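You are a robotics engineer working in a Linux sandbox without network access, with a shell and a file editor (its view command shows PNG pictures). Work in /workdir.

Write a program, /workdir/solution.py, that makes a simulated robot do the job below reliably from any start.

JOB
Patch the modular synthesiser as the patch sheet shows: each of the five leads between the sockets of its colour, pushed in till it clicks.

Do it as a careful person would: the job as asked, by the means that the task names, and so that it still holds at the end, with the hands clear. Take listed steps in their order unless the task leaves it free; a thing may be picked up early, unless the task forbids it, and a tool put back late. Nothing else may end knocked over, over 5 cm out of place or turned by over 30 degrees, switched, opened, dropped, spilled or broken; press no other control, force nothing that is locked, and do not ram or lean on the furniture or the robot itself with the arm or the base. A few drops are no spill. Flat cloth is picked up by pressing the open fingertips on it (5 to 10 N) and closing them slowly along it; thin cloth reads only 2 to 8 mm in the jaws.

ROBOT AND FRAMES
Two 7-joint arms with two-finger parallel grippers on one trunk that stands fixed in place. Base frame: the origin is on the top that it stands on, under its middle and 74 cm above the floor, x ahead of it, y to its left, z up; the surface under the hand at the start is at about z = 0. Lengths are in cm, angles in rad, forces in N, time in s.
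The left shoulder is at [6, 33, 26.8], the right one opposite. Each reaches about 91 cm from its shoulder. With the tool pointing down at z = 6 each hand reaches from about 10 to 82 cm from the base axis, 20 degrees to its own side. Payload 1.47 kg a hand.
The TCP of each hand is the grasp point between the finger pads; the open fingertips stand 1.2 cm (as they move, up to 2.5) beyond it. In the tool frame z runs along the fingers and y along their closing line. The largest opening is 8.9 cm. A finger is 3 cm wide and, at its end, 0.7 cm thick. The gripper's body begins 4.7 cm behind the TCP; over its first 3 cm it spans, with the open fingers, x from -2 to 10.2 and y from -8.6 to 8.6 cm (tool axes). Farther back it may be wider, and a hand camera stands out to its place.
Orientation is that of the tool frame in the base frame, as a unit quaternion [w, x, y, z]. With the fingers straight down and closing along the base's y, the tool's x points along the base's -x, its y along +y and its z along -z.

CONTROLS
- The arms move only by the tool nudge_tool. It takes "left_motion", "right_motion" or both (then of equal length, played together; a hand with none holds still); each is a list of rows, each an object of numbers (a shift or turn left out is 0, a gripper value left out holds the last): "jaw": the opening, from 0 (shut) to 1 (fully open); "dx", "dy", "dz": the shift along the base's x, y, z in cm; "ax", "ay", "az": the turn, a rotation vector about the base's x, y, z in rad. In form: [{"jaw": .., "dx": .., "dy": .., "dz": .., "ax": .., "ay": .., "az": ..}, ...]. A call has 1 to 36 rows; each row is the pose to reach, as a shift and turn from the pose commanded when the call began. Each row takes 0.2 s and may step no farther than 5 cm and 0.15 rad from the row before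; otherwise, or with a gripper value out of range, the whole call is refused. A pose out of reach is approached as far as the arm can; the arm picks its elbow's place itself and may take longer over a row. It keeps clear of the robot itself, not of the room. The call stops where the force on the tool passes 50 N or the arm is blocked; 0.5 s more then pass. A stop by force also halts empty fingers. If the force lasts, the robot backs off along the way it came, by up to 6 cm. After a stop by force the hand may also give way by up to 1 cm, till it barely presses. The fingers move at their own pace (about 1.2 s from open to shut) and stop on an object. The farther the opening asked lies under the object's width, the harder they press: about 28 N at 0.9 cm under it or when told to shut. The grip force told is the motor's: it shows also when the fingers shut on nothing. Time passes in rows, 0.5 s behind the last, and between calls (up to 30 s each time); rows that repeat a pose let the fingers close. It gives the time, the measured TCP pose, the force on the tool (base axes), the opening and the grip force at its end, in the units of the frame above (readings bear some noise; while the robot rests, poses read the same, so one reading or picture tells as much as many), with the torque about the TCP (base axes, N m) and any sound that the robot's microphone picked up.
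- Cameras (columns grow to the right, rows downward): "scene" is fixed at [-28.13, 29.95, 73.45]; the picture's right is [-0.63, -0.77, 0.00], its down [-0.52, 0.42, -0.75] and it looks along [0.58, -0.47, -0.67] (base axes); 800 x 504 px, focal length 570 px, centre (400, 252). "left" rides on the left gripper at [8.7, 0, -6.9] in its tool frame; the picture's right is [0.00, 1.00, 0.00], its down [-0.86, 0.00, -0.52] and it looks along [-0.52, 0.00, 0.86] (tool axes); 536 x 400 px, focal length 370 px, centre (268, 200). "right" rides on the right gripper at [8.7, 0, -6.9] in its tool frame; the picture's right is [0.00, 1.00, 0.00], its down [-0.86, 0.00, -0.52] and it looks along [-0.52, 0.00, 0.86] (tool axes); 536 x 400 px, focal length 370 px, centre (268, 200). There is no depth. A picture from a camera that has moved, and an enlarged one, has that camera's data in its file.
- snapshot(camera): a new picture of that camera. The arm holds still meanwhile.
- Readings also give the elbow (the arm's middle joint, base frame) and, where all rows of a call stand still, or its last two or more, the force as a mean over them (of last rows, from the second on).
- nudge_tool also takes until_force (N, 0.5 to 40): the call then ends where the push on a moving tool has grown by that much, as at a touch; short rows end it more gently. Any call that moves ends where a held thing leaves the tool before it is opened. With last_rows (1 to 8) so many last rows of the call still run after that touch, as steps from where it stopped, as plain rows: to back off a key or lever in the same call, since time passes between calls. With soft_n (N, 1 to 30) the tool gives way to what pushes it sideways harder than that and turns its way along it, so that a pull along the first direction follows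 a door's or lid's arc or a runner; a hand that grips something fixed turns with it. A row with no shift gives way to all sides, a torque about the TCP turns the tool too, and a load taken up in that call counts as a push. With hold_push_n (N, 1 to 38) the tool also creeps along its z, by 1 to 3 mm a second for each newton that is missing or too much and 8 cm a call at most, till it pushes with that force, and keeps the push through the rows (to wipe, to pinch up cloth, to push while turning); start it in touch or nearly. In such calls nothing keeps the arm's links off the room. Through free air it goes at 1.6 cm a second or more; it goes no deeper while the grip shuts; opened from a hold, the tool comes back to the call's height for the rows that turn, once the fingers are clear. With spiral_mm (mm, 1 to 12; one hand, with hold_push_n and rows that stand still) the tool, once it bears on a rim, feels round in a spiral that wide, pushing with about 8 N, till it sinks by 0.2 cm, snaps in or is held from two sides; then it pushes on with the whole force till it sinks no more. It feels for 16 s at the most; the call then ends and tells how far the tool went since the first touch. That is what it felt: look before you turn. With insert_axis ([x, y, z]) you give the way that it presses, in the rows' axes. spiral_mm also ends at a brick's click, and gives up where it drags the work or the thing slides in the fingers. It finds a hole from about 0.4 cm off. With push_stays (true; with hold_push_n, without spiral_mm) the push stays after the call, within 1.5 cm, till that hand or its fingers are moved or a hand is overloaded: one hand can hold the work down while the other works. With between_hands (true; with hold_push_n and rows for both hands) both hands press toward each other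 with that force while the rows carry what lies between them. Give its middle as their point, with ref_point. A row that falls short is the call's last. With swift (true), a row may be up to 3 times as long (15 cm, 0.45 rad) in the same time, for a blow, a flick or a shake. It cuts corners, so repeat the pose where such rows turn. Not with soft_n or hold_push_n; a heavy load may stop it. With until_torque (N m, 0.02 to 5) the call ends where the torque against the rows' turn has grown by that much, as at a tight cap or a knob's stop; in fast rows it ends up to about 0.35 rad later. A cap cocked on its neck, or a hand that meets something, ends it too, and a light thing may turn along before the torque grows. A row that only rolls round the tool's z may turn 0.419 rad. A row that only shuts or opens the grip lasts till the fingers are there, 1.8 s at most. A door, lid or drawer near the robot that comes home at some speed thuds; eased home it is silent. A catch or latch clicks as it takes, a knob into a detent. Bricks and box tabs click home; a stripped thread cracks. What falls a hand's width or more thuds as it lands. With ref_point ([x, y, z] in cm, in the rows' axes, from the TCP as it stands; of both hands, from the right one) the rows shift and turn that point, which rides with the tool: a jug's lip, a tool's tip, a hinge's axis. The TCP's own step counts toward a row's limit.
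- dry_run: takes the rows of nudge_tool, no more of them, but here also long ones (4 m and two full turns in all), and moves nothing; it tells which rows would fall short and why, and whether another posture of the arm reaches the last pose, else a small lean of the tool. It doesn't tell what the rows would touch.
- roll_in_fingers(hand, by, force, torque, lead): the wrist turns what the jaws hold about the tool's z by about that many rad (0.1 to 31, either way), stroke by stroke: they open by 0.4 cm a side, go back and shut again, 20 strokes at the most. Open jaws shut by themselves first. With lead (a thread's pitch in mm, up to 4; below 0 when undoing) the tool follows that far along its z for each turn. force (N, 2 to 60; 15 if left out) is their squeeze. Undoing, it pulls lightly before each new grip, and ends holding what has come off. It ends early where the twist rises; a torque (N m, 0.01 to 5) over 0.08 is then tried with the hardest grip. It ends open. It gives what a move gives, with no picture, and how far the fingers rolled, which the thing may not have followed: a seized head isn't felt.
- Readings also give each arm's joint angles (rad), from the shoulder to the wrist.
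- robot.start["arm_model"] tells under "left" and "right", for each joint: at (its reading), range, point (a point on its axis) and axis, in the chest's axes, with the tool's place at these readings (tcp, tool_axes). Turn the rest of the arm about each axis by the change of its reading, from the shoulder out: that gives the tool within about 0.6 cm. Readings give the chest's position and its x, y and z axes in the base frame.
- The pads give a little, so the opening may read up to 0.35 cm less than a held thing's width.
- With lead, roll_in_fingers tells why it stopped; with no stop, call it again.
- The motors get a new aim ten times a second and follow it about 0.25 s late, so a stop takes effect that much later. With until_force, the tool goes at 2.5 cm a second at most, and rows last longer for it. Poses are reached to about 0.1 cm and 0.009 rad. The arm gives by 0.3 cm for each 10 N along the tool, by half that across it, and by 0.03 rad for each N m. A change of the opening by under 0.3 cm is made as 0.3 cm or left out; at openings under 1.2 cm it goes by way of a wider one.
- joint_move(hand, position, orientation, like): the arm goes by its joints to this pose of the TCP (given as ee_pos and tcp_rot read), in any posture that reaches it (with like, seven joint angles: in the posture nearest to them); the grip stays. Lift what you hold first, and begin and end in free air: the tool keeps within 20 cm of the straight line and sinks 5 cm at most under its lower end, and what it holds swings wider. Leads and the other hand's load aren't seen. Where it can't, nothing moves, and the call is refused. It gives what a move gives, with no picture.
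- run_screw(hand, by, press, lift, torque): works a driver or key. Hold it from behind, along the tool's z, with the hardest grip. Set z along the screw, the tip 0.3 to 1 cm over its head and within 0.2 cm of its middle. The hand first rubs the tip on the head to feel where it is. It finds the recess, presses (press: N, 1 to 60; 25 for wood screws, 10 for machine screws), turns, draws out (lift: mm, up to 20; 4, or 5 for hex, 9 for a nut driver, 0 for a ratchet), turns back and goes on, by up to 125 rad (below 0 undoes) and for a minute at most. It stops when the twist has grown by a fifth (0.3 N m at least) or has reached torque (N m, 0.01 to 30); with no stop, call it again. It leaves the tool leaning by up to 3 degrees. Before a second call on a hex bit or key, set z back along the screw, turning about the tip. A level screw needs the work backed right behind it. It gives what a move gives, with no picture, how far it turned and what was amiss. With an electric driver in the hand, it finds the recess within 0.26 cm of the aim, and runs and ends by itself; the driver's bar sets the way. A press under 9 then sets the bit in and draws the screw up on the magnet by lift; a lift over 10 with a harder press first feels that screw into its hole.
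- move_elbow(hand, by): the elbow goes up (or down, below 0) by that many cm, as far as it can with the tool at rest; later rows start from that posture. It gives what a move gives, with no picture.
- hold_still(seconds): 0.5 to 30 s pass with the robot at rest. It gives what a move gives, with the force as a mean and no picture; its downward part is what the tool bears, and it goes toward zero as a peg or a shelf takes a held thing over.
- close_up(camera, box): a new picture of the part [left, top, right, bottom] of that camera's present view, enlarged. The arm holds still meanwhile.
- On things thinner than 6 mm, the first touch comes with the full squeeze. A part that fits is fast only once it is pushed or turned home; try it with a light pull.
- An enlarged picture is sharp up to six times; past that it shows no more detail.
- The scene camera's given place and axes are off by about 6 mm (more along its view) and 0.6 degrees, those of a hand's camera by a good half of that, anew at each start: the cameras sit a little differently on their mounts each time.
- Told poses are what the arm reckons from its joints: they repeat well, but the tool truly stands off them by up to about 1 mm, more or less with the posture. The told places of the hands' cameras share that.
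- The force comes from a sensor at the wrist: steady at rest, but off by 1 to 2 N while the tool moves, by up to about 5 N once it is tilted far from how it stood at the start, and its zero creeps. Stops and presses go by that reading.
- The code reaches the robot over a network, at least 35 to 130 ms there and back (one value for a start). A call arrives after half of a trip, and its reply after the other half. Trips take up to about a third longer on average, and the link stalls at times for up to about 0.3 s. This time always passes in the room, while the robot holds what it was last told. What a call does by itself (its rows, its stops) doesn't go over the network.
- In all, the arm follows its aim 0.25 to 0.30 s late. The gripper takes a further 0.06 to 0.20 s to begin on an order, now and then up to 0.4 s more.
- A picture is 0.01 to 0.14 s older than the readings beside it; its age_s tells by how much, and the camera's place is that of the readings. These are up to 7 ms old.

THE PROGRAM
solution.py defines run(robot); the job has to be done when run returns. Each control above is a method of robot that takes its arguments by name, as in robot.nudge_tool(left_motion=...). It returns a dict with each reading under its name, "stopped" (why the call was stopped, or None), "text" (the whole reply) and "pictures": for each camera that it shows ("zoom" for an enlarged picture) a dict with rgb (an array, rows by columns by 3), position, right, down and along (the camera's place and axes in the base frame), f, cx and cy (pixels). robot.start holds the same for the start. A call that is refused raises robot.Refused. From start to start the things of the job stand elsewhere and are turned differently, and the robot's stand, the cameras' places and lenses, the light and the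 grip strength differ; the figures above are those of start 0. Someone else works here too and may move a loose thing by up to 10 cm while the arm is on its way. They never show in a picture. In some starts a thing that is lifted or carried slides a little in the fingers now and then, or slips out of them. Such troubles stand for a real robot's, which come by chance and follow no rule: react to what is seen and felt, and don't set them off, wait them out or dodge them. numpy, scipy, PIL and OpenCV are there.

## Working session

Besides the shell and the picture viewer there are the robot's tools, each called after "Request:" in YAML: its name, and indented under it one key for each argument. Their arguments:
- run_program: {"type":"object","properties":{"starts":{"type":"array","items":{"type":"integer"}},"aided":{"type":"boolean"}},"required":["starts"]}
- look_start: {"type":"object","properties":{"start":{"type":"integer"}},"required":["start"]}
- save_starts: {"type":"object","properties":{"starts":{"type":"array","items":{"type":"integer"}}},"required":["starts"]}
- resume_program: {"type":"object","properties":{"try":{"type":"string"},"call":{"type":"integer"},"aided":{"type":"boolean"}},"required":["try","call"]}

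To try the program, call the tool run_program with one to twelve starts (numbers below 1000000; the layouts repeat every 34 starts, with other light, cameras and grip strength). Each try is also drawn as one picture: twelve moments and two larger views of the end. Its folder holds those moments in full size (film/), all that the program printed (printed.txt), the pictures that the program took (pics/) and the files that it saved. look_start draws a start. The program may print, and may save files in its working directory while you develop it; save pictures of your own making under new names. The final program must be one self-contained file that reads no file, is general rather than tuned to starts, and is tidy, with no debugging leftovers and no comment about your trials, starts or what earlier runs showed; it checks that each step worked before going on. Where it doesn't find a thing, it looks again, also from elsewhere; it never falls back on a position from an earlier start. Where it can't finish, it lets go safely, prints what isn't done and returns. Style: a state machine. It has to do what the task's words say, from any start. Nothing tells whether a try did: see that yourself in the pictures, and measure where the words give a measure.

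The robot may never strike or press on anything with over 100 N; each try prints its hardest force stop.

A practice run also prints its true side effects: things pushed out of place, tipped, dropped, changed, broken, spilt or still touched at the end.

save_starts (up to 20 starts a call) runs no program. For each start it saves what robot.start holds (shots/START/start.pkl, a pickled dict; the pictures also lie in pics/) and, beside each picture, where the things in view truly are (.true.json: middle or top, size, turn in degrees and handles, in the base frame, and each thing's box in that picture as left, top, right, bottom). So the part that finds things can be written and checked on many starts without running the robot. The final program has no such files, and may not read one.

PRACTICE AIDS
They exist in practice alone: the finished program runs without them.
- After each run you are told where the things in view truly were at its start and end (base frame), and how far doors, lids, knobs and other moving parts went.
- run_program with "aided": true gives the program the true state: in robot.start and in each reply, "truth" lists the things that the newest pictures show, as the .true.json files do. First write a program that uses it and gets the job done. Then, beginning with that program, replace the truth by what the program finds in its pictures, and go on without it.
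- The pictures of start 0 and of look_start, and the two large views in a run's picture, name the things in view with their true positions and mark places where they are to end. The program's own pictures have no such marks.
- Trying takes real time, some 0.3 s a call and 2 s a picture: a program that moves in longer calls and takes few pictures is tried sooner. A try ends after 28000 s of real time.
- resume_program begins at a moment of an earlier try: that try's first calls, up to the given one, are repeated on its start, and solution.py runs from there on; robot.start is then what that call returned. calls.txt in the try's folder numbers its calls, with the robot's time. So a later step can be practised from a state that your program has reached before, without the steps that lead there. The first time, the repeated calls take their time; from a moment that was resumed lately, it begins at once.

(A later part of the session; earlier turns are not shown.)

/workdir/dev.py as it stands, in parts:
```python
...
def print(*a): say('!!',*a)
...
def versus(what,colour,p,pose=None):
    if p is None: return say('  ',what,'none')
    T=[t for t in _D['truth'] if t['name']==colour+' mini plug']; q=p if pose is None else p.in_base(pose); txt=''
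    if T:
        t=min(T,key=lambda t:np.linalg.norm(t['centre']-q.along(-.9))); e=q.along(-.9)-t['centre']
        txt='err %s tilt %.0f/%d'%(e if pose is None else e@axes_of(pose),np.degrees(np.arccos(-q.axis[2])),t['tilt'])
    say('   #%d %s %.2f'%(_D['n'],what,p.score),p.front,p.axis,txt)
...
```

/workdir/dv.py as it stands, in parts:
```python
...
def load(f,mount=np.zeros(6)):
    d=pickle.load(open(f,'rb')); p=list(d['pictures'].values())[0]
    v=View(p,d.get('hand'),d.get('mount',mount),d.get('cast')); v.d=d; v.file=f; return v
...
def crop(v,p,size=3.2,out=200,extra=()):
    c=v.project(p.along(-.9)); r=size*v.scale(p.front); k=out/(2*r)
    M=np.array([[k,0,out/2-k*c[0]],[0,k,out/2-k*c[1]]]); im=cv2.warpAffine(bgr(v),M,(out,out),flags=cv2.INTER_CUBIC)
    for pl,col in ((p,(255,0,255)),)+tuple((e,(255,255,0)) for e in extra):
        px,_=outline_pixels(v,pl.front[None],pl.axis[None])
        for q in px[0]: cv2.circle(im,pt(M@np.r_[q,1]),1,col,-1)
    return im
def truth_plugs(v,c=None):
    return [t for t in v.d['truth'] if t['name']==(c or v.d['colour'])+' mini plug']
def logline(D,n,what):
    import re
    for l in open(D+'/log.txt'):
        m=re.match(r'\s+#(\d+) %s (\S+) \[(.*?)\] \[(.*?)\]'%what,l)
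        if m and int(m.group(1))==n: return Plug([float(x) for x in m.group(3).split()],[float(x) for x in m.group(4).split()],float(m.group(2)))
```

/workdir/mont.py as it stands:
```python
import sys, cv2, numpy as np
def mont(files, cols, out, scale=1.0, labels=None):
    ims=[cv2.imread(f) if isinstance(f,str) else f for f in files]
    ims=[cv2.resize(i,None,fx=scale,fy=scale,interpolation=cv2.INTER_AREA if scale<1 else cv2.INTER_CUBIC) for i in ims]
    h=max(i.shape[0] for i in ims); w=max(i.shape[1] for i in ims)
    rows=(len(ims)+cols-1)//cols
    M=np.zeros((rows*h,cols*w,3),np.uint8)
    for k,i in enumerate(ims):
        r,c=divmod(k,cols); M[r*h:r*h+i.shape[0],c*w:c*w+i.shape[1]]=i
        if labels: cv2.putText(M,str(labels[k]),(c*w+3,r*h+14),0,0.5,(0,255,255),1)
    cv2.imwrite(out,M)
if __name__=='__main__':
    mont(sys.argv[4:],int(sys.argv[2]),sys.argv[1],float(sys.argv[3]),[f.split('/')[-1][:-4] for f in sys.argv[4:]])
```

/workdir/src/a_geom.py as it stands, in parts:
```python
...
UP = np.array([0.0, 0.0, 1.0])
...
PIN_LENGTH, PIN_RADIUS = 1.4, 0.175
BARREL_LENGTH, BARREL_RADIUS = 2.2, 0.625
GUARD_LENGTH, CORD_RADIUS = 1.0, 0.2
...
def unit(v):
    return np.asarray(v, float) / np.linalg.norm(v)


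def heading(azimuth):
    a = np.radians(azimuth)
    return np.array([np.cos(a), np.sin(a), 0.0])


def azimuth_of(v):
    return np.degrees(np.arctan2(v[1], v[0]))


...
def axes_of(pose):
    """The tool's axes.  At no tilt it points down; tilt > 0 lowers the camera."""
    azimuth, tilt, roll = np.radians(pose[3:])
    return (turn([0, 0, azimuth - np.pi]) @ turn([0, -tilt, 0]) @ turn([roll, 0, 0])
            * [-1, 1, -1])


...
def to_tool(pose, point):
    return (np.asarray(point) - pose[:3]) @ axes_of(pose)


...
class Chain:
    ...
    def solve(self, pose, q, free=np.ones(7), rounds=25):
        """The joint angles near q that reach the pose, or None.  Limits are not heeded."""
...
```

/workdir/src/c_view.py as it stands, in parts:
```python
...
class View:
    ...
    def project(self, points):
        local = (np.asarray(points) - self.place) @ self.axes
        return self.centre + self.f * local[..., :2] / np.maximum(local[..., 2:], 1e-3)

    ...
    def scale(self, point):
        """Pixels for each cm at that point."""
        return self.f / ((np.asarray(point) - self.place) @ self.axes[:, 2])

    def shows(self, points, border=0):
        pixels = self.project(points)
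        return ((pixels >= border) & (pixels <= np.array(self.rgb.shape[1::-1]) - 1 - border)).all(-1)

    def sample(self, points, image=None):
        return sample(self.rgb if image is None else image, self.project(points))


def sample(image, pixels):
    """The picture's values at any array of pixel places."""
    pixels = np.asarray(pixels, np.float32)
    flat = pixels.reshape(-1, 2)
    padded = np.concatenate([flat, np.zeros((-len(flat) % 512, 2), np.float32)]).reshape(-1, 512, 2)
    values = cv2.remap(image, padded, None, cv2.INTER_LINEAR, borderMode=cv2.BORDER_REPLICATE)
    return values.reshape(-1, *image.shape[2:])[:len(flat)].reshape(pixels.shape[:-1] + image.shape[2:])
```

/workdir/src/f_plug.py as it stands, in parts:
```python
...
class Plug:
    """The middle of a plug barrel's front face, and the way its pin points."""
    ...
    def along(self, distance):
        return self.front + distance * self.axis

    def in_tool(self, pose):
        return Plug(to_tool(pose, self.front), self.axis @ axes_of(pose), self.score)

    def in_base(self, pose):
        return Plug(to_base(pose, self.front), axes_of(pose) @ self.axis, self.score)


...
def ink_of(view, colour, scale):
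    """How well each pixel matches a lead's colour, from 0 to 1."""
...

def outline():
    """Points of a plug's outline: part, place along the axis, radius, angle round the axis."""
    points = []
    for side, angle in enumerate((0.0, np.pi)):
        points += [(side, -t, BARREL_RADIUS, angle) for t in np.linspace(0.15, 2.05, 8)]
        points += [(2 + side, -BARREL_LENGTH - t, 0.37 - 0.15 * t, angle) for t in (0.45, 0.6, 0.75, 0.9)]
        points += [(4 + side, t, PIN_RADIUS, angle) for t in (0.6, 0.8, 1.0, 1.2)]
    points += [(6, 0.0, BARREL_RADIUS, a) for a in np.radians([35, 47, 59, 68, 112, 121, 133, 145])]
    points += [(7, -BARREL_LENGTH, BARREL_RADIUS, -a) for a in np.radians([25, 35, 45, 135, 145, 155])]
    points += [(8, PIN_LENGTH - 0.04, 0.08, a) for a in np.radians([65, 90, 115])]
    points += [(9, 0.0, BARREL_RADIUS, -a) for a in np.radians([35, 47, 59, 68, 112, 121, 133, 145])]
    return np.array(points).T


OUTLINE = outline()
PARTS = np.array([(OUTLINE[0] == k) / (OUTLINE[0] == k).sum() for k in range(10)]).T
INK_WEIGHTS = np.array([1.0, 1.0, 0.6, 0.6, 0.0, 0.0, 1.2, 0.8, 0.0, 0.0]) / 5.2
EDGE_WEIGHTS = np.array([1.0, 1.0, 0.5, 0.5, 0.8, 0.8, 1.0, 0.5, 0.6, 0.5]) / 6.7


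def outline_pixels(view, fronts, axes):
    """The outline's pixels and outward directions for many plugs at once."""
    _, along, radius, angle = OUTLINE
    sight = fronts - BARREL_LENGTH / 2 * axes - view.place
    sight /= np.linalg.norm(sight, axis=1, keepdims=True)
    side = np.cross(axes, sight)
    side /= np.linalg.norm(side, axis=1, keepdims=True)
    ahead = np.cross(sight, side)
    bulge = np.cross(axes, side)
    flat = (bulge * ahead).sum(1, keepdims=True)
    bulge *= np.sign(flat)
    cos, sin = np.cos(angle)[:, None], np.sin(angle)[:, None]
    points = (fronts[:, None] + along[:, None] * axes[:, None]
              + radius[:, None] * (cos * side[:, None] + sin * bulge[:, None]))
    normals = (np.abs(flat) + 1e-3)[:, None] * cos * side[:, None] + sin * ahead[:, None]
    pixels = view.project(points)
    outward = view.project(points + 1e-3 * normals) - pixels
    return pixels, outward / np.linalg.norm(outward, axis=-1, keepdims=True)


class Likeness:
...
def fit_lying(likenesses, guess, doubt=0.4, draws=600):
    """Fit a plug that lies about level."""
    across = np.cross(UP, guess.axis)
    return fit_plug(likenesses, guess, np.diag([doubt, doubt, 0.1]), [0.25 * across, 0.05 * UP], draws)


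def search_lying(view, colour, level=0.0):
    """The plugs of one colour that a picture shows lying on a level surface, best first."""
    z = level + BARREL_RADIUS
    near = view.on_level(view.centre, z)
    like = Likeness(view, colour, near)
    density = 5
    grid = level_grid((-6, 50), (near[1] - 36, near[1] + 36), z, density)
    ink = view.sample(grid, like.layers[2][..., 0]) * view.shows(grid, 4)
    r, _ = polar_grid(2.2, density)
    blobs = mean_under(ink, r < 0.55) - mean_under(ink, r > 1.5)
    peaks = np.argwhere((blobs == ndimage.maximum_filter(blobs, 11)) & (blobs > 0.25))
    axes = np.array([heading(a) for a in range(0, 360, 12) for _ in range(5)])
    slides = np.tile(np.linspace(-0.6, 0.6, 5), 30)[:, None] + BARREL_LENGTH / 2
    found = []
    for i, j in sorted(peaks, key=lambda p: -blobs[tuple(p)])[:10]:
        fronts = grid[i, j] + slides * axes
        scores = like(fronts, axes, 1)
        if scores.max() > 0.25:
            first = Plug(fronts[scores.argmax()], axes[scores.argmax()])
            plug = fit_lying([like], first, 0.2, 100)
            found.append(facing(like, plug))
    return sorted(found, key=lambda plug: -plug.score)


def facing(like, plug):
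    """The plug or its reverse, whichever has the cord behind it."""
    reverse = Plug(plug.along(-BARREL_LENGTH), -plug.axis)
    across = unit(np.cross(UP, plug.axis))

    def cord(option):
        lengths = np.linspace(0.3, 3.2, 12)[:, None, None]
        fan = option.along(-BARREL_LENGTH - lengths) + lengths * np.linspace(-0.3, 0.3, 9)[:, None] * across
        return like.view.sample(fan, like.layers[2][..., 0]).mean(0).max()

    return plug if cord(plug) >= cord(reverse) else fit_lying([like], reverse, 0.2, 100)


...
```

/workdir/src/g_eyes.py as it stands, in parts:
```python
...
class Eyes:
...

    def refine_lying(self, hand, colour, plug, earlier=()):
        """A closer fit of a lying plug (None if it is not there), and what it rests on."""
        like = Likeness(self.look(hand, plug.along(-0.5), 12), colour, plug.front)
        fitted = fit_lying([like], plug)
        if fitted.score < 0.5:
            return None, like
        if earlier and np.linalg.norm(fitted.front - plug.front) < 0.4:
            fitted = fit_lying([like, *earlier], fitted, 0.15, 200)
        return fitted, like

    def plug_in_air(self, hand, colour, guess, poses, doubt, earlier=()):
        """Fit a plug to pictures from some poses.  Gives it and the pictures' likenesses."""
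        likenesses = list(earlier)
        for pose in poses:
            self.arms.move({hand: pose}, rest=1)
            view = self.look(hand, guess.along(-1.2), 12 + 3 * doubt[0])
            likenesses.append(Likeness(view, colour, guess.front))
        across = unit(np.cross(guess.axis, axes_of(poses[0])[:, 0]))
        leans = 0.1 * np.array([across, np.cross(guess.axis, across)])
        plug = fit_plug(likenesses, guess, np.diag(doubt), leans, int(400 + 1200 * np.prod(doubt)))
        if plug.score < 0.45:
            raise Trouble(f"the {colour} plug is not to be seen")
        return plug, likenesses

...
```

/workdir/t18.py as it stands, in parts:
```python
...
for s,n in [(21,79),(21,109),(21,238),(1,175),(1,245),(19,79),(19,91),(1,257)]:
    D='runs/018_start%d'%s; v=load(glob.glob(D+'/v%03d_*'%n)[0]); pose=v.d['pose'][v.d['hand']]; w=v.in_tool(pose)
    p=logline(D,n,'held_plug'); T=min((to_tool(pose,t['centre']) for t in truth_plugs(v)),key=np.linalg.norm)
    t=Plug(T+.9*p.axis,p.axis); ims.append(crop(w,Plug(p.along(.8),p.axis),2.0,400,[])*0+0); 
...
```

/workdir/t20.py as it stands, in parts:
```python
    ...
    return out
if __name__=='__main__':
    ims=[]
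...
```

View /workdir/tmp/a.png

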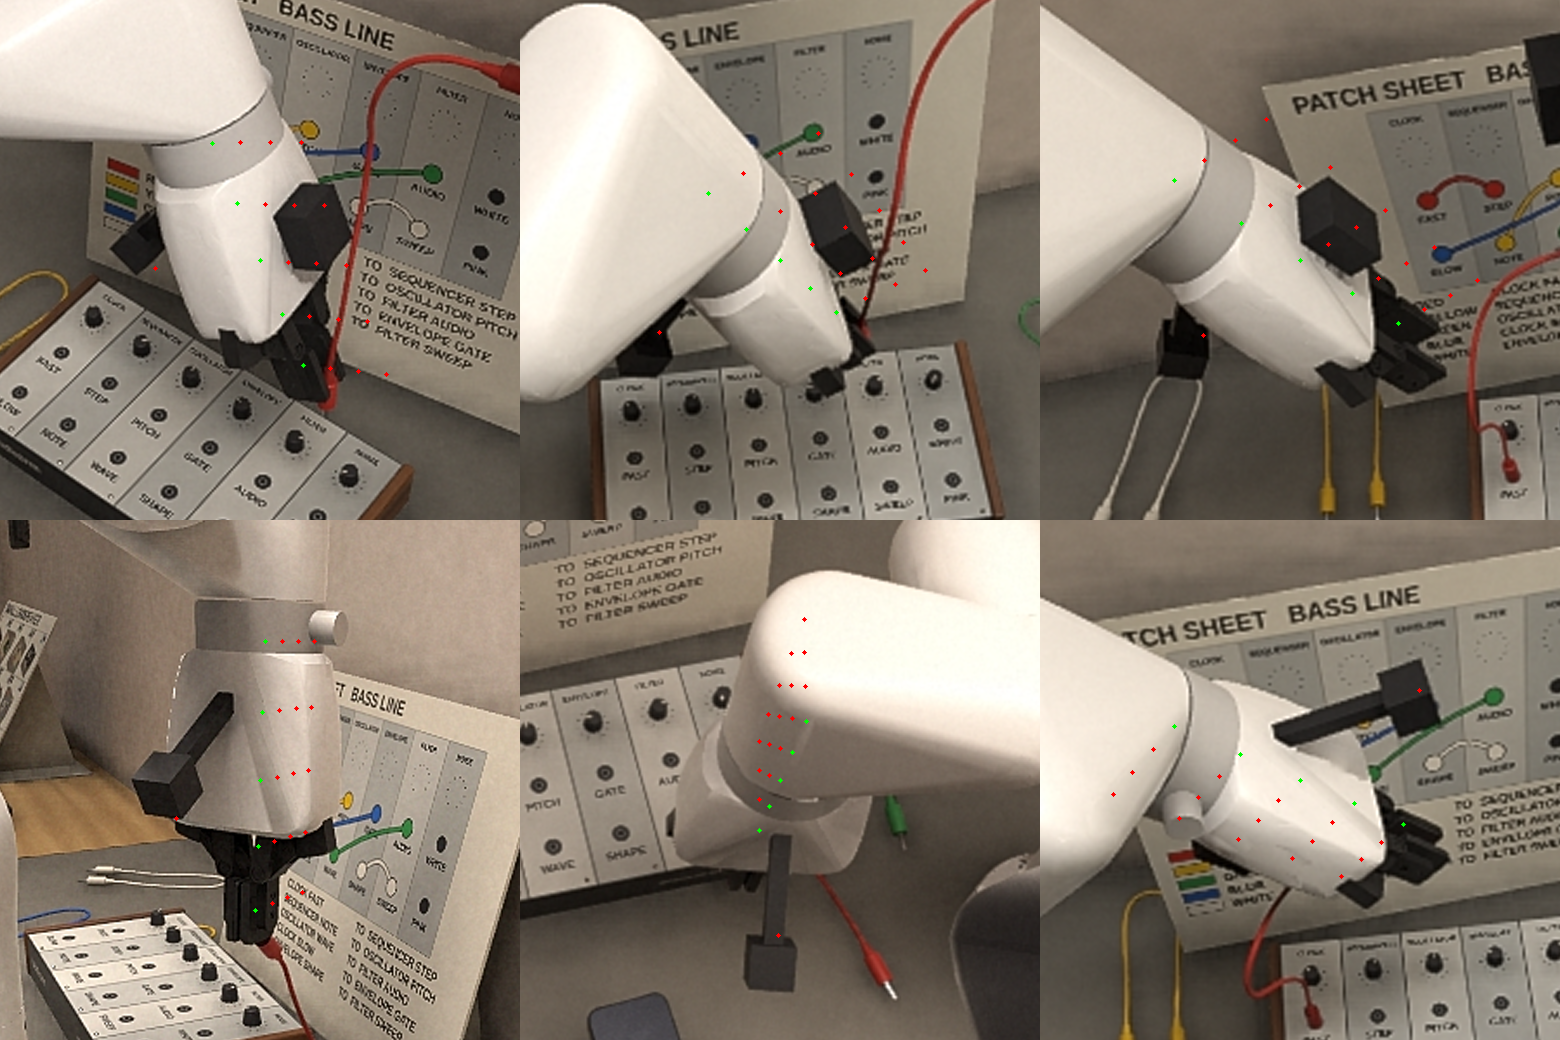

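```bash
cd /workdir && cat > t21.py <<'E'
from dv import *
import re
def cases(pattern,kinds):
    for D in sorted(glob.glob(pattern)):
        seen=0
        for l in open(D+'/log.txt'):
            m=re.match(r'\s+#(\d+) (\w+) (\S+) \[(.*?)\] \[(.*?)\]',l)
            if m and m.group(2) in kinds:
                f=glob.glob(D+'/v%03d_*'%int(m.group(1)))
                if not f: continue
                v=load(f[0]); p=Plug([float(x) for x in m.group(4).split()],[float(x) for x in m.group(5).split()],float(m.group(3)))
                T=truth_plugs(v)
                if not T: continue
                pose=v.d['pose'][v.d['hand']]; q=p.in_base(pose) if m.group(2)=='held_plug' else p
                t=min(T,key=lambda t:np.linalg.norm(t['centre']-q.along(-.9))); c=np.array(t['centre'])
                if m.group(2)=='held_plug': v=v.in_tool(pose); c=to_tool(pose,c)
                v.kind=m.group(2); v.tag=D[5:8]+'s'+D.split('start')[1]+'#'+m.group(1); v.t=t; v.pose=pose
                yield v,p,c
def unroll(v,p,k=110):
    sight=unit(p.along(-1)-v.place); side=unit(np.cross(p.axis,sight))
    t=np.arange(1.9,-3.9,-1/k); s=np.arange(-.9,.9,1/k)
    return v.sample(p.front+t[:,None,None]*p.axis+s[None,:,None]*side), np.degrees(np.arccos(sight@p.axis))
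if __name__=='__main__':
    ims=[]
    for v,p,c in list(cases('runs/018_start*',('refine_lying','plug_in_air'))):
        if v.tag not in('018s1#50','018s1#215','018s1#165','018s1#235','018s19#69','018s21#71','018s21#94','018s19#649'): continue
        im,a=unroll(v,p); im=(255*(np.clip(im,0,255)/255)**.7).astype(np.uint8)[...,::-1].copy()
        for t in(1.4,0,-2.2,-3.2): cv2.line(im,(0,int((1.9-t)*110)),(20,int((1.9-t)*110)),(255,0,255))
        for s in(-.6,.6): cv2.line(im,(int((.9+s)*110),170),(int((.9+s)*110),200),(255,0,255));cv2.line(im,(int((.9+s)*110),470),(int((.9+s)*110),500),(255,0,255))
        cv2.putText(im,'%d'%a,(2,14),0,.5,(0,255,0)); ims.append(im); print(v.tag,a,p.along(-.9)-c)
    cv2.imwrite('tmp/a.png',np.hstack(ims))
E
python t21.py
```

```text
018s1#50 95.0383153616607 [ 0.01  0.04 -0.11]
018s1#165 64.90954197369341 [ 0.01  0.03 -0.  ]
018s1#215 108.13485666257124 [ 0.1  -0.06 -0.11]
018s1#235 65.42439342762246 [-0.02  0.08 -0.03]
018s19#69 66.11815374757157 [-0.02 -0.1  -0.04]
018s19#649 107.11457718213815 [ 0.06  0.11 -0.19]
018s21#71 64.3415702119551 [ 0.03 -0.26 -0.01]
018s21#94 45.24389581916916 [ 0.03 -0.31 -0.09]
```

View /workdir/tmp/a.png

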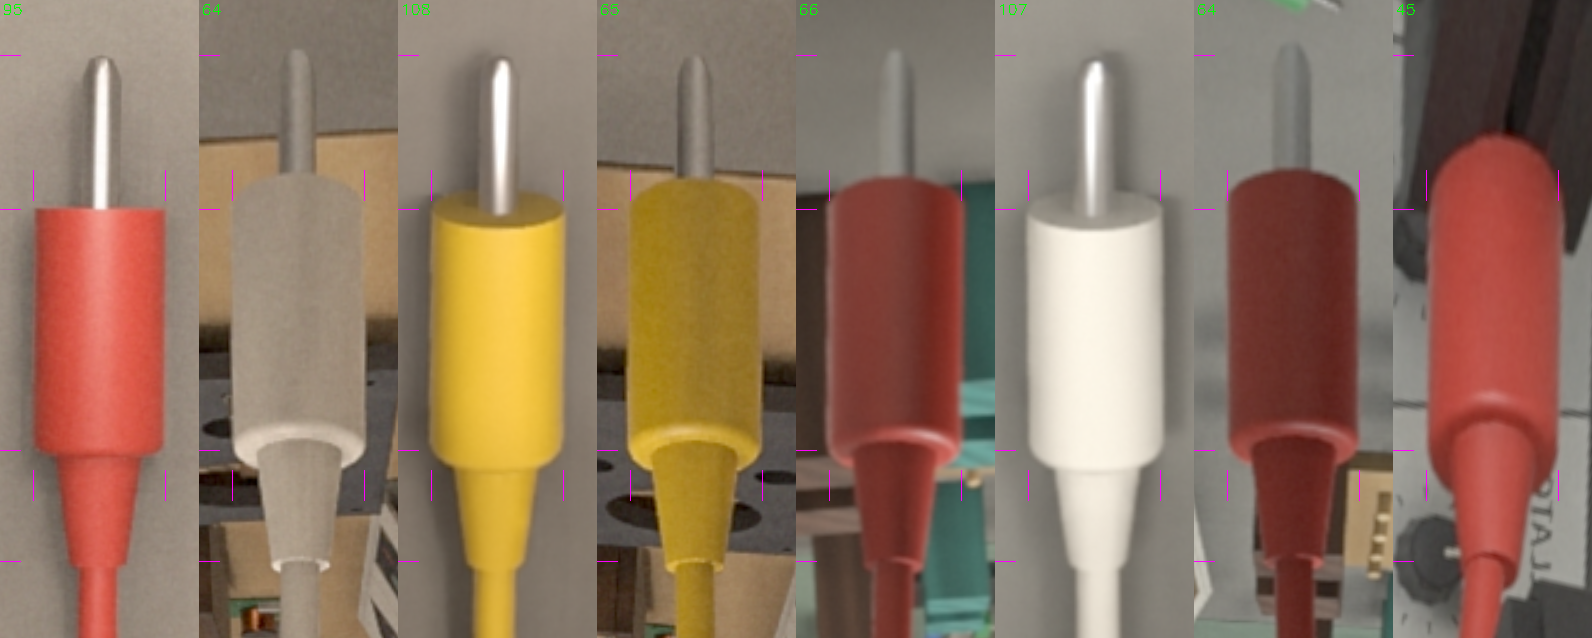

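```bash
cd /workdir && sed -i 's/^BARREL_LENGTH, BARREL_RADIUS = 2.2, 0.625/BARREL_LENGTH, BARREL_RADIUS = 2.2, 0.6/' src/a_geom.py && python - <<'E'
p='src/f_plug.py'; s=open(p).read()
a=s.index('def outline():'); b=s.index('def search_lying')
s=s[:a]+'''def outline():
    """Points of a plug's outline: part, place along the axis, radius, angle round the axis, rounding."""
    rear, end = -BARREL_LENGTH, -BARREL_LENGTH - GUARD_LENGTH
    arc = np.radians([30, 43, 56, 68, 112, 124, 137, 150])
    parts = []
    for angle in (0.0, np.pi):
        parts.append([(-t, BARREL_RADIUS, angle, 0) for t in np.linspace(0.1, 1.95, 9)])
        parts.append([(rear - t, 0.385 - 0.14 * t, angle, 0) for t in (0.45, 0.6, 0.75, 0.9)])
        parts.append([(t, PIN_RADIUS, angle, 0) for t in (0.5, 0.65, 0.8, 0.95)])
    parts.append([(0, BARREL_RADIUS, a, 0) for a in arc])  # the far rim of the front face
    parts.append([(0, BARREL_RADIUS, -a, 0) for a in arc])  # its near rim
    parts.append([(rear + 0.15, BARREL_RADIUS - 0.15, -a, 0.15) for a in np.radians([15, 25, 35, 145, 155, 165])])
    parts.append([(PIN_LENGTH - 0.09, 0, a, 0.09) for a in np.radians([75, 90, 105])])
    parts.append([(rear, 0.385, a, 0) for a in arc[1:-1]])  # the foot of the guard
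    parts.append([(end, 0.245, a, 0) for a in arc[2:-2]])  # its end
    return np.array([(k, *point) for k, part in enumerate(parts) for point in part]).T


OUTLINE = outline()
PARTS = np.array([(OUTLINE[0] == k) / (OUTLINE[0] == k).sum() for k in range(12)]).T
SIDES, FAR_RIM, NEAR_RIM, GUARD_RIMS = [0, 3], 6, 7, [10, 11]
INK_WEIGHTS = np.array([1.0, 0.6, 0.0, 1.0, 0.6, 0.0, 1.2, 0.0, 0.8, 0.0, 0.0, 0.0]) / 5.2
EDGE_WEIGHTS = np.array([1.0, 0.5, 0.8, 1.0, 0.5, 0.8, 1.0, 0.0, 0.5, 0.6, 0.0, 0.0]) / 6.7


def outline_pixels(view, fronts, axes):
    """The outline's pixels and outward directions for many plugs at once."""
    _, along, radius, angle, rounding = OUTLINE
    sight = fronts - BARREL_LENGTH / 2 * axes - view.place
    sight /= np.linalg.norm(sight, axis=1, keepdims=True)
    side = np.cross(axes, sight)
    side /= np.linalg.norm(side, axis=1, keepdims=True)
    ahead = np.cross(sight, side)
    bulge = np.cross(axes, side)
    flat = (bulge * ahead).sum(1, keepdims=True)
    bulge *= np.sign(flat)
    cos, sin = np.cos(angle)[:, None], np.sin(angle)[:, None]
    normals = (np.abs(flat) + 1e-3)[:, None] * cos * side[:, None] + sin * ahead[:, None]
    normals /= np.linalg.norm(normals, axis=-1, keepdims=True)
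    points = (fronts[:, None] + along[:, None] * axes[:, None] + rounding[:, None] * normals
              + radius[:, None] * (cos * side[:, None] + sin * bulge[:, None]))
    pixels = view.project(points)
    outward = view.project(points + 1e-3 * normals) - pixels
    return pixels, outward / np.linalg.norm(outward, axis=-1, keepdims=True)


class Likeness:
    """Tells how well plugs of one colour fit a picture."""

    BLURS = (0.16, 0.07, 0.03)

    def __init__(self, view, colour, near, ink=1.0):
        self.view, self.colour, self.ink = view, colour, ink
        self.scale = view.scale(near)
        layers = np.dstack([ink_of(view, colour, self.scale), np.log(view.rgb.mean(-1) + 12)])
        self.sigmas = [max(0.5, blur * self.scale) for blur in self.BLURS]
        self.layers = [cv2.GaussianBlur(layers, (0, 0), s) for s in self.sigmas]

    def __call__(self, fronts, axes, level):
        """The scores of many plugs, at one degree of blur."""
        pixels, outward = outline_pixels(self.view, fronts, axes)
        reach = outward * (self.sigmas[level] + 0.7)
        steps = sample(self.layers[level], pixels - reach) - sample(self.layers[level], pixels + reach)
        inks, edges = steps[..., 0] @ PARTS, np.abs(steps[..., 1] @ PARTS)
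        if self.colour == "white":  # in the shade, a white face is as grey as the table
            face_shows = ((self.view.place - fronts) * axes).sum(1) > 0
            inks[:, FAR_RIM] = np.maximum(inks[:, FAR_RIM], -inks[:, NEAR_RIM] * face_shows)
            edges[:, FAR_RIM] = np.maximum(edges[:, FAR_RIM], edges[:, NEAR_RIM] * face_shows)
        ink = 0.7 * inks @ INK_WEIGHTS + 0.3 * inks[:, SIDES + [FAR_RIM]].min(1)
        return self.ink * ink + 0.5 * (edges / (edges + 0.15)) @ EDGE_WEIGHTS

    def edges(self, plug, reach):
        """The picture's edges near a plug's outline: their pixels, directions and weights."""
        pixels, outward = (a[0] for a in outline_pixels(self.view, plug.front[None], plug.axis[None]))
        offsets = np.arange(-1.5 * reach * self.scale - 3, 1.5 * reach * self.scale + 3, 0.25)
        across = pixels[:, None] + offsets[:, None] * outward[:, None]
        along = 0.03 * self.scale * outward[:, None, ::-1] * (1, -1)
        colours = np.mean([sample(self.view.rgb, across + k * along) for k in (-1, 0, 1)], 0)
        slopes = np.linalg.norm(ndimage.gaussian_filter1d(colours, 3.5, 1, order=1), axis=-1)
        slopes *= 4 / (colours.mean((1, 2))[:, None] + 25)
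        peaks = (slopes == ndimage.maximum_filter1d(slopes, 7, 1)) * np.minimum(slopes, 0.1 + 0.2 * slopes)
        best = (peaks * np.exp(-(offsets / (reach * self.scale)) ** 2))[:, 3:-3].argmax(1) + 3
        strength = slopes[np.arange(len(best)), best]
        facing = unit(self.view.place - plug.front) @ plug.axis
        shows = np.select([OUTLINE[0] == NEAR_RIM, np.isin(OUTLINE[0], GUARD_RIMS)],
                          [facing > 0.1, facing < -0.15], True) & self.view.covers(pixels, 4)
        return pixels + offsets[best, None] * outward, outward, shows * strength / (strength + 0.03)


class Family:
    """The plugs near a guess.  `spread` holds the doubt in its place as three vectors, `leans` that in its axis as two."""

    def __init__(self, guess, spread, leans):
        self.guess, self.spread, self.leans = guess, np.asarray(spread), np.asarray(leans)

    def plugs(self, values):
        axes = self.guess.axis + values[:, 3:] @ self.leans
        axes /= np.linalg.norm(axes, axis=1, keepdims=True)
        return self.guess.along(-BARREL_LENGTH / 2) + values[:, :3] @ self.spread + BARREL_LENGTH / 2 * axes, axes

    def plug(self, values, score=0.0):
        return Plug(*(a[0] for a in self.plugs(values[None])), score)

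    def scores(self, likenesses, values, level):
        fronts, axes = self.plugs(values)
        return np.mean([like(fronts, axes, level) for like in likenesses], 0) - 0.004 * (values ** 2).sum(1)

    def search(self, likenesses, draws):
        """The member that fits the pictures best, roughly."""
        random = np.random.default_rng(0)
        values = random.normal(size=(draws, 5))
        best = values[self.scores(likenesses, values, 0).argmax()]
        size = np.r_[np.minimum(1, 0.3 / np.linalg.norm(self.spread, axis=1)),
                     np.minimum(1, 0.15 / np.linalg.norm(self.leans, axis=1))]
        shape = np.diag(size)
        for level in (0, 0, 0, 1, 1, 1, 1, 2, 2, 2, 2):
            values = best + random.normal(size=(200, 5)) @ shape
            top = values[np.argsort(-self.scores(likenesses, values, level))[:25]]
            shape = np.linalg.cholesky((top - best).T @ (top - best) / 25 + np.diag(0.04 * size) ** 2).T
            best = top.mean(0)
        return best

    def polish(self, likenesses, values):
        """Draw a member onto the pictures' edges.  Gives it, and how much of its outline lies on them."""
        def misses(values):
            fronts, axes = self.plugs(values[None])
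            return np.concatenate([((outline_pixels(like.view, fronts, axes)[0][0] - pixels) * outward).sum(1) / like.scale
                                   for like, (pixels, outward, _) in zip(likenesses, edges)])

        for reach in (0.1, 0.07, 0.05, 0.04, 0.04):
            edges = [like.edges(self.plug(values), reach) for like in likenesses]
            strengths = np.concatenate([weights for _, _, weights in edges])
            slopes = np.array([misses(values + 0.01 * step) - misses(values) for step in np.eye(5)]).T / 0.01
            miss, change = misses(values), np.zeros(5)
            for _ in range(5):
                weights = strengths / (1 + ((miss + slopes @ change) / (0.35 * reach)) ** 2) ** 2 / 0.03 ** 2
                change = -np.linalg.solve(slopes.T * weights @ slopes + np.eye(5), slopes.T * weights @ miss + values)
            values = values + change
        return values, (strengths / (1 + (misses(values) / 0.015) ** 2)).sum() - 0.15 * values @ values

    def fit(self, likenesses, draws, starts=()):
        """The member that fits the pictures best.  The polishing also sets out from those in `starts`."""
        rough = self.search(likenesses, draws)
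        values, _ = max((self.polish(likenesses, rough + change) for change in (0, *starts)), key=lambda fit: fit[1])
        return self.plug(values, self.scores(likenesses, values[None], 2)[0])


def lying_family(guess, doubt):
    """The plugs that lie about level near a guess."""
    return Family(guess, np.diag([doubt, doubt, 0.07]), [0.25 * np.cross(UP, guess.axis), 0.04 * UP])


def fit_lying(like, guess):
    family = lying_family(guess, 0.2)
    values = family.search([like], 100)
    return family.plug(values, family.scores([like], values[None], 2)[0])


'''+s[b:]
s=s.replace("fit_lying([like], first, 0.2, 100)","fit_lying(like, first)").replace("fit_lying([like], reverse, 0.2, 100)","fit_lying(like, reverse)")
open(p,'w').write(s)
p='src/c_view.py'; s=open(p).read()
s=s.replace('''    def shows(self, points, border=0):
        pixels = self.project(points)
        return''','''    def shows(self, points, border=0):
        return self.covers(self.project(points), border)

    def covers(self, pixels, border):
        return''')
open(p,'w').write(s)
E
cat > t22.py <<'E'
from t21 import *
res={}
def tilt(v,p):
    a=axes_of(v.pose)@p.axis if v.kind=='held_plug' else p.axis
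    return np.degrees(np.arccos(-a[2]))
for v,p,c in cases('runs/018_start*',('refine_lying','plug_in_air')):
    col=v.d['colour']; like=Likeness(v,col,c)
    if v.kind=='refine_lying':
        g=Plug(c+.9*heading(azimuth_of(p.axis))+[.2,.1,0],heading(azimuth_of(p.axis))); F=lying_family(g,.4)
    else:
        g=Plug(c+.9*p.axis,p.axis); ac=unit(np.cross(p.axis,[1,0,0])); F=Family(g,np.eye(3)*.6,.1*np.array([ac,np.cross(p.axis,ac)]))
    t=time.time(); q=F.fit([like],400); e=q.along(-.9)-c; s=unit(c-v.place)
    px,out,w=like.edges(q,.05); o=((px-outline_pixels(v,q.front[None],q.axis[None])[0][0])*out).sum(1)/like.scale
    res.setdefault(v.kind,[]).append([np.median(o[(OUTLINE[0]==k)&(w>.3)]) if ((OUTLINE[0]==k)&(w>.3)).any() else np.nan for k in range(12)])
    print(v.tag,col[0],v.kind[:6],'%.2f'%q.score,e,'depth %.2f of %.0f'%(e@s,np.linalg.norm(c-v.place)),'tilt %.0f/%d'%(tilt(v,q),v.t['tilt']))
np.set_printoptions(precision=3)
for k,r in res.items(): print(k,np.nanmedian(r,0))
E
python t22.py 2>&1 | grep -v Warn
```

```text
  for k,r in res.items(): print(k,np.nanmedian(r,0))
018s1#50 r refine 0.86 [ 0.01  0.03 -0.01] depth 0.01 of 24 tilt 90/90
018s1#52 r refine 0.72 [-0.01  0.03  0.01] depth -0.01 of 18 tilt 89/90
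018s1#65 r refine 0.68 [-0.08  0.03  0.  ] depth -0.02 of 22 tilt 90/90
018s1#67 r refine 0.85 [-0.06  0.02 -0.  ] depth -0.02 of 18 tilt 89/90
018s1#94 r refine 0.85 [ 0.01  0.06 -0.  ] depth 0.00 of 24 tilt 90/87
018s1#96 r refine 0.68 [-0.01  0.06  0.01] depth -0.01 of 18 tilt 89/87
018s1#110 w refine 0.61 [ 0.3  -0.21  0.01] depth 0.11 of 23 tilt 90/90
018s1#112 w refine 0.42 [ 0.66 -0.44  0.02] depth 0.46 of 19 tilt 91/90
018s1#145 w refine 0.63 [ 0.36 -0.15  0.01] depth 0.12 of 23 tilt 90/90
018s1#147 w refine 0.42 [ 0.65 -0.34  0.01] depth 0.44 of 19 tilt 90/90
018s1#163 w plug_i 0.70 [-0.06 -0.17  0.19] depth -0.26 of 20 tilt 5/4
018s1#165 w plug_i 0.80 [ 0.   -0.17  0.09] depth -0.19 of 16 tilt 5/4
018s1#188 w plug_i 0.43 [-0.09 -0.02 -0.02] depth 0.03 of 16 tilt 57/61
018s1#215 y refine 0.81 [ 0.04 -0.06  0.01] depth 0.01 of 23 tilt 89/90
018s1#217 y refine 0.80 [ 0.02 -0.1   0.  ] depth 0.01 of 19 tilt 89/90
018s1#233 y plug_i 0.80 [-0.01  0.06 -0.03] depth 0.07 of 20 tilt 4/5
018s1#235 y plug_i 0.77 [-0.02 -0.15  0.11] depth -0.19 of 16 tilt 5/5
018s19#49 r refine 0.75 [-0.04 -0.08  0.01] depth -0.01 of 22 tilt 89/90
018s19#51 r refine 0.80 [-0.08 -0.08  0.01] depth -0.03 of 18 tilt 89/90
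018s19#67 r plug_i 0.75 [0.06 0.08 0.05] depth -0.11 of 20 tilt 5/5
018s19#69 r plug_i 0.68 [-0.    0.35  0.14] depth -0.38 of 16 tilt 6/5
018s19#598 r plug_i 0.65 [0.03 0.06 0.08] depth -0.11 of 20 tilt 21/22
018s19#600 r plug_i 0.91 [ 0.1  -0.28  0.02] depth 0.27 of 16 tilt 20/22
018s19#624 r plug_i 0.78 [ 0.06 -0.02 -0.17] depth 0.18 of 16 tilt 61/60
018s19#649 w refine 0.76 [0.25 0.14 0.  ] depth 0.09 of 22 tilt 90/90
018s19#651 w refine 0.79 [-0.03  0.08  0.01] depth -0.02 of 18 tilt 89/90
018s21#50 r refine 0.73 [-0.06 -0.02 -0.01] depth -0.01 of 23 tilt 89/90
018s21#52 r refine 0.78 [-0.05  0.    0.  ] depth -0.04 of 19 tilt 89/90
018s21#69 r plug_i 0.91 [ 0.03 -0.21 -0.06] depth 0.19 of 20 tilt 5/4
018s21#71 r plug_i 0.86 [ 0.04 -0.37 -0.09] depth 0.37 of 17 tilt 4/4
018s21#94 r plug_i 0.76 [ 0.02 -0.24  0.05] depth 0.01 of 17 tilt 60/60
018s21#120 w refine 0.68 [ 0.36 -0.23  0.01] depth 0.13 of 22 tilt 90/90
018s21#122 w refine 0.74 [ 0.06 -0.12  0.01] depth 0.05 of 18 tilt 89/90
018s21#149 w refine 0.69 [ 0.34 -0.22  0.  ] depth 0.12 of 22 tilt 90/90
018s21#151 w refine 0.48 [ 0.56 -0.32  0.01] depth 0.37 of 19 tilt 91/90
018s21#178 w refine 0.70 [ 0.33 -0.19  0.01] depth 0.11 of 22 tilt 90/90
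018s21#180 w refine 0.75 [ 0.06 -0.13  0.  ] depth 0.06 of 18 tilt 89/90
018s21#208 y refine 0.81 [ 0.08 -0.1   0.01] depth 0.02 of 23 tilt 89/90
018s21#210 y refine 0.78 [ 0.06 -0.11  0.01] depth 0.04 of 19 tilt 89/90
018s21#226 y plug_i 0.79 [-0.02  0.03 -0.05] depth 0.06 of 21 tilt 5/5
018s21#228 y plug_i 0.75 [-0.03 -0.11  0.03] depth -0.12 of 17 tilt 7/5
018s4#51 r refine 0.71 [-0.08 -0.03 -0.  ] depth -0.02 of 22 tilt 90/90
018s4#53 r refine 0.77 [-0.09  0.01 -0.  ] depth -0.05 of 18 tilt 90/90
018s4#91 r refine 0.89 [-0.04 -0.02 -0.01] depth 0.02 of 25 tilt 90/90
018s4#93 r refine 0.85 [-0.02 -0.04 -0.02] depth 0.02 of 19 tilt 89/90
refine_lying [-0.     0.008 -0.004 -0.     0.    -0.004 -0.001 -0.001  0.004 -0.004    nan    nan]
plug_in_air [-0.006  0.006  0.002 -0.006  0.003  0.003  0.       nan  0.003  0.004  0.002  0.003]
```

```bash
cd /workdir && python - <<'E'
p='src/f_plug.py'; s=open(p).read()
s=s.replace('''    return Family(guess, np.diag([doubt, doubt, 0.07]), [0.25 * np.cross(UP, guess.axis), 0.04 * UP])''','''    across = np.cross(UP, guess.axis)
    return Family(guess, [doubt * guess.axis, doubt * across, 0.07 * UP], [0.25 * across, 0.04 * UP])''')
open(p,'w').write(s)
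E
cat > t23.py <<'E'
from t21 import *
def tilt(v,p):
    a=axes_of(v.pose)@p.axis if v.kind=='held_plug' else p.axis
    return np.degrees(np.arccos(-a[2]))
for v,p,c in cases('runs/018_start*',('refine_lying',)):
    col=v.d['colour']
    if col!='white': continue
    like=Likeness(v,col,c)
    g=Plug(c+.9*heading(azimuth_of(p.axis))+[.2,.1,0],heading(azimuth_of(p.axis))); F=lying_family(g,.4)
    q=F.fit([like],400,[np.eye(5)[0]*k for k in(.5,1,1.5)]); e=q.along(-.9)-c
    print(v.tag,col[0],'%.2f'%q.score,e,end=' | ')
print()
ims=[]
for v,p,c in cases('runs/018_start*',('held_plug',)):
    col=v.d['colour']; like=Likeness(v,col,c,ink=float(col!='white'))
    s=unit(p.front-v.place); F=Family(p,[.4*s,(0,.05,0),.2*np.cross(s,(0,1,0))],[(0,.015,0),.1*np.cross(p.axis,(0,1,0))])
    t=time.time(); q=F.fit([like],400,[np.array([a,0,0,0,b]) for a in(-1,0,1) for b in(-1,0,1) if a or b]); e=q.along(-.9)-c
    print(v.tag,col[0],'%.2f'%q.score,e,'depth %.2f'%(e@s),'slant %.1f'%np.degrees(np.arctan2(q.axis[0],q.axis[2])),'tilt %.0f/%d'%(tilt(v,q),v.t['tilt']),'%.1fs'%(time.time()-t))
    im=crop(v,Plug(q.along(.6),q.axis),2.2,320,[]); 
    cc=v.project(q.along(-.4)); K=320/(4.4*v.scale(q.front)); M=np.array([[K,0,100-K*cc[0]],[0,K,160-K*cc[1]]]); im=cv2.warpAffine(bgr(v),M,(200,320),flags=cv2.INTER_CUBIC); im=(255*(im/255.)**.6).astype(np.uint8)
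    px,_,w=like.edges(q,.04)
    for a,b in zip(outline_pixels(v,q.front[None],q.axis[None])[0][0],w):
        if b>0: cv2.circle(im,pt(M@np.r_[a,1]),0,(255,0,255) if b>.4 else (255,255,0),-1)
    ims.append(im)
ims+=[ims[0]*0]*(-len(ims)%8)
cv2.imwrite('tmp/a.png',np.vstack([np.hstack(ims[i:i+8]) for i in range(0,len(ims),8)]))
E
python t23.py 2>&1 | grep -v Warn
```

```text
018s1#110 w 0.79 [ 0.07 -0.08  0.01] | 018s1#112 w 0.74 [ 0.04 -0.11  0.01] | 018s1#145 w 0.82 [0.08 0.   0.01] | 018s1#147 w 0.63 [ 0.09 -0.03 -0.  ] | 018s19#649 w 1.02 [-0.    0.09  0.01] | 018s19#651 w 0.79 [-0.03  0.08  0.01] | 018s21#120 w 0.88 [ 0.13 -0.14  0.01] | 018s21#122 w 0.74 [ 0.06 -0.12  0.01] | 018s21#149 w 0.89 [ 0.1  -0.13  0.01] | 018s21#151 w 0.75 [ 0.09 -0.15  0.01] | 018s21#178 w 0.90 [ 0.1  -0.11  0.01] | 018s21#180 w 0.75 [ 0.06 -0.13  0.  ] | 
018s1#173 w 0.20 [ 0.19  0.   -0.24] depth -0.31 slant 19.2 tilt 3/3 0.1s
018s1#175 w 0.32 [ 0.11  0.01 -0.14] depth -0.18 slant 21.7 tilt 1/3 0.1s
018s1#201 w 0.29 [-0.46 -0.01  0.58] depth 0.74 slant 23.4 tilt 8/6 0.1s
018s1#203 w 0.33 [-0.06  0.06  0.1 ] depth 0.11 slant 21.5 tilt 2/1 0.1s
018s1#243 y 0.51 [ 0.21  0.03 -0.33] depth -0.39 slant 14.1 tilt 8/2 0.1s
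018s1#245 y 0.61 [ 0.03 -0.06 -0.01] depth -0.02 slant 23.0 tilt 3/3 0.1s
018s1#255 y 0.39 [-0.04 -0.04 -0.04] depth 0.00 slant 15.1 tilt 6/8 0.1s
018s1#257 y 0.49 [-0.14 -0.05  0.07] depth 0.14 slant 23.5 tilt 3/8 0.1s
018s19#77 r 0.54 [ 0.13 -0.01 -0.11] depth -0.17 slant 20.5 tilt 2/2 0.1s
018s19#79 r 0.54 [ 0.39  0.09 -0.5 ] depth -0.64 slant 21.5 tilt 1/2 0.1s
018s19#89 r 0.50 [ 0.61  0.02 -0.7 ] depth -0.93 slant 9.5 tilt 12/11 0.1s
018s19#91 r 0.49 [ 0.55  0.05 -0.48] depth -0.73 slant 5.0 tilt 9/3 0.1s
018s19#577 r 0.35 [ 0.78 -0.14 -0.96] depth -1.23 slant 5.7 tilt 5/30 0.1s
018s19#579 r 0.34 [ 0.76 -0.1  -1.15] depth -1.34 slant 9.6 tilt 2/28 0.1s
018s19#608 r 0.63 [-0.33  0.04  0.39] depth 0.51 slant 23.7 tilt 2/1 0.1s
018s19#610 r 0.63 [-0.33  0.08  0.48] depth 0.58 slant 23.9 tilt 2/0 0.1s
018s19#637 r 0.61 [-0.18  0.03  0.15] depth 0.23 slant 17.7 tilt 3/1 0.1s
018s19#639 r 0.53 [-0.57  0.02  0.61] depth 0.83 slant 17.5 tilt 1/0 0.1s
018s21#79 r 0.57 [-0.08  0.08 -0.01] depth 0.04 slant 23.4 tilt 1/2 0.1s
018s21#81 r 0.55 [-0.12  0.03  0.03] depth 0.10 slant 23.7 tilt 2/3 0.1s
018s21#107 r 0.58 [ 0.15 -0.05  0.01] depth -0.09 slant 17.9 tilt 3/2 0.1s
018s21#109 r 0.50 [-0.01 -0.07  0.1 ] depth 0.08 slant 18.0 tilt 2/1 0.1s
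018s21#236 y 0.56 [ 0.03  0.   -0.04] depth -0.05 slant 23.0 tilt 1/2 0.1s
018s21#238 y 0.53 [ 0.06  0.06 -0.04] depth -0.07 slant 23.1 tilt 2/4 0.1s
018s21#250 y 0.57 [0.06 0.08 0.01] depth -0.03 slant 23.9 tilt 5/5 0.1s
018s21#252 y 0.57 [-0.06 -0.02 -0.03] depth 0.02 slant 23.2 tilt 4/5 0.1s
```

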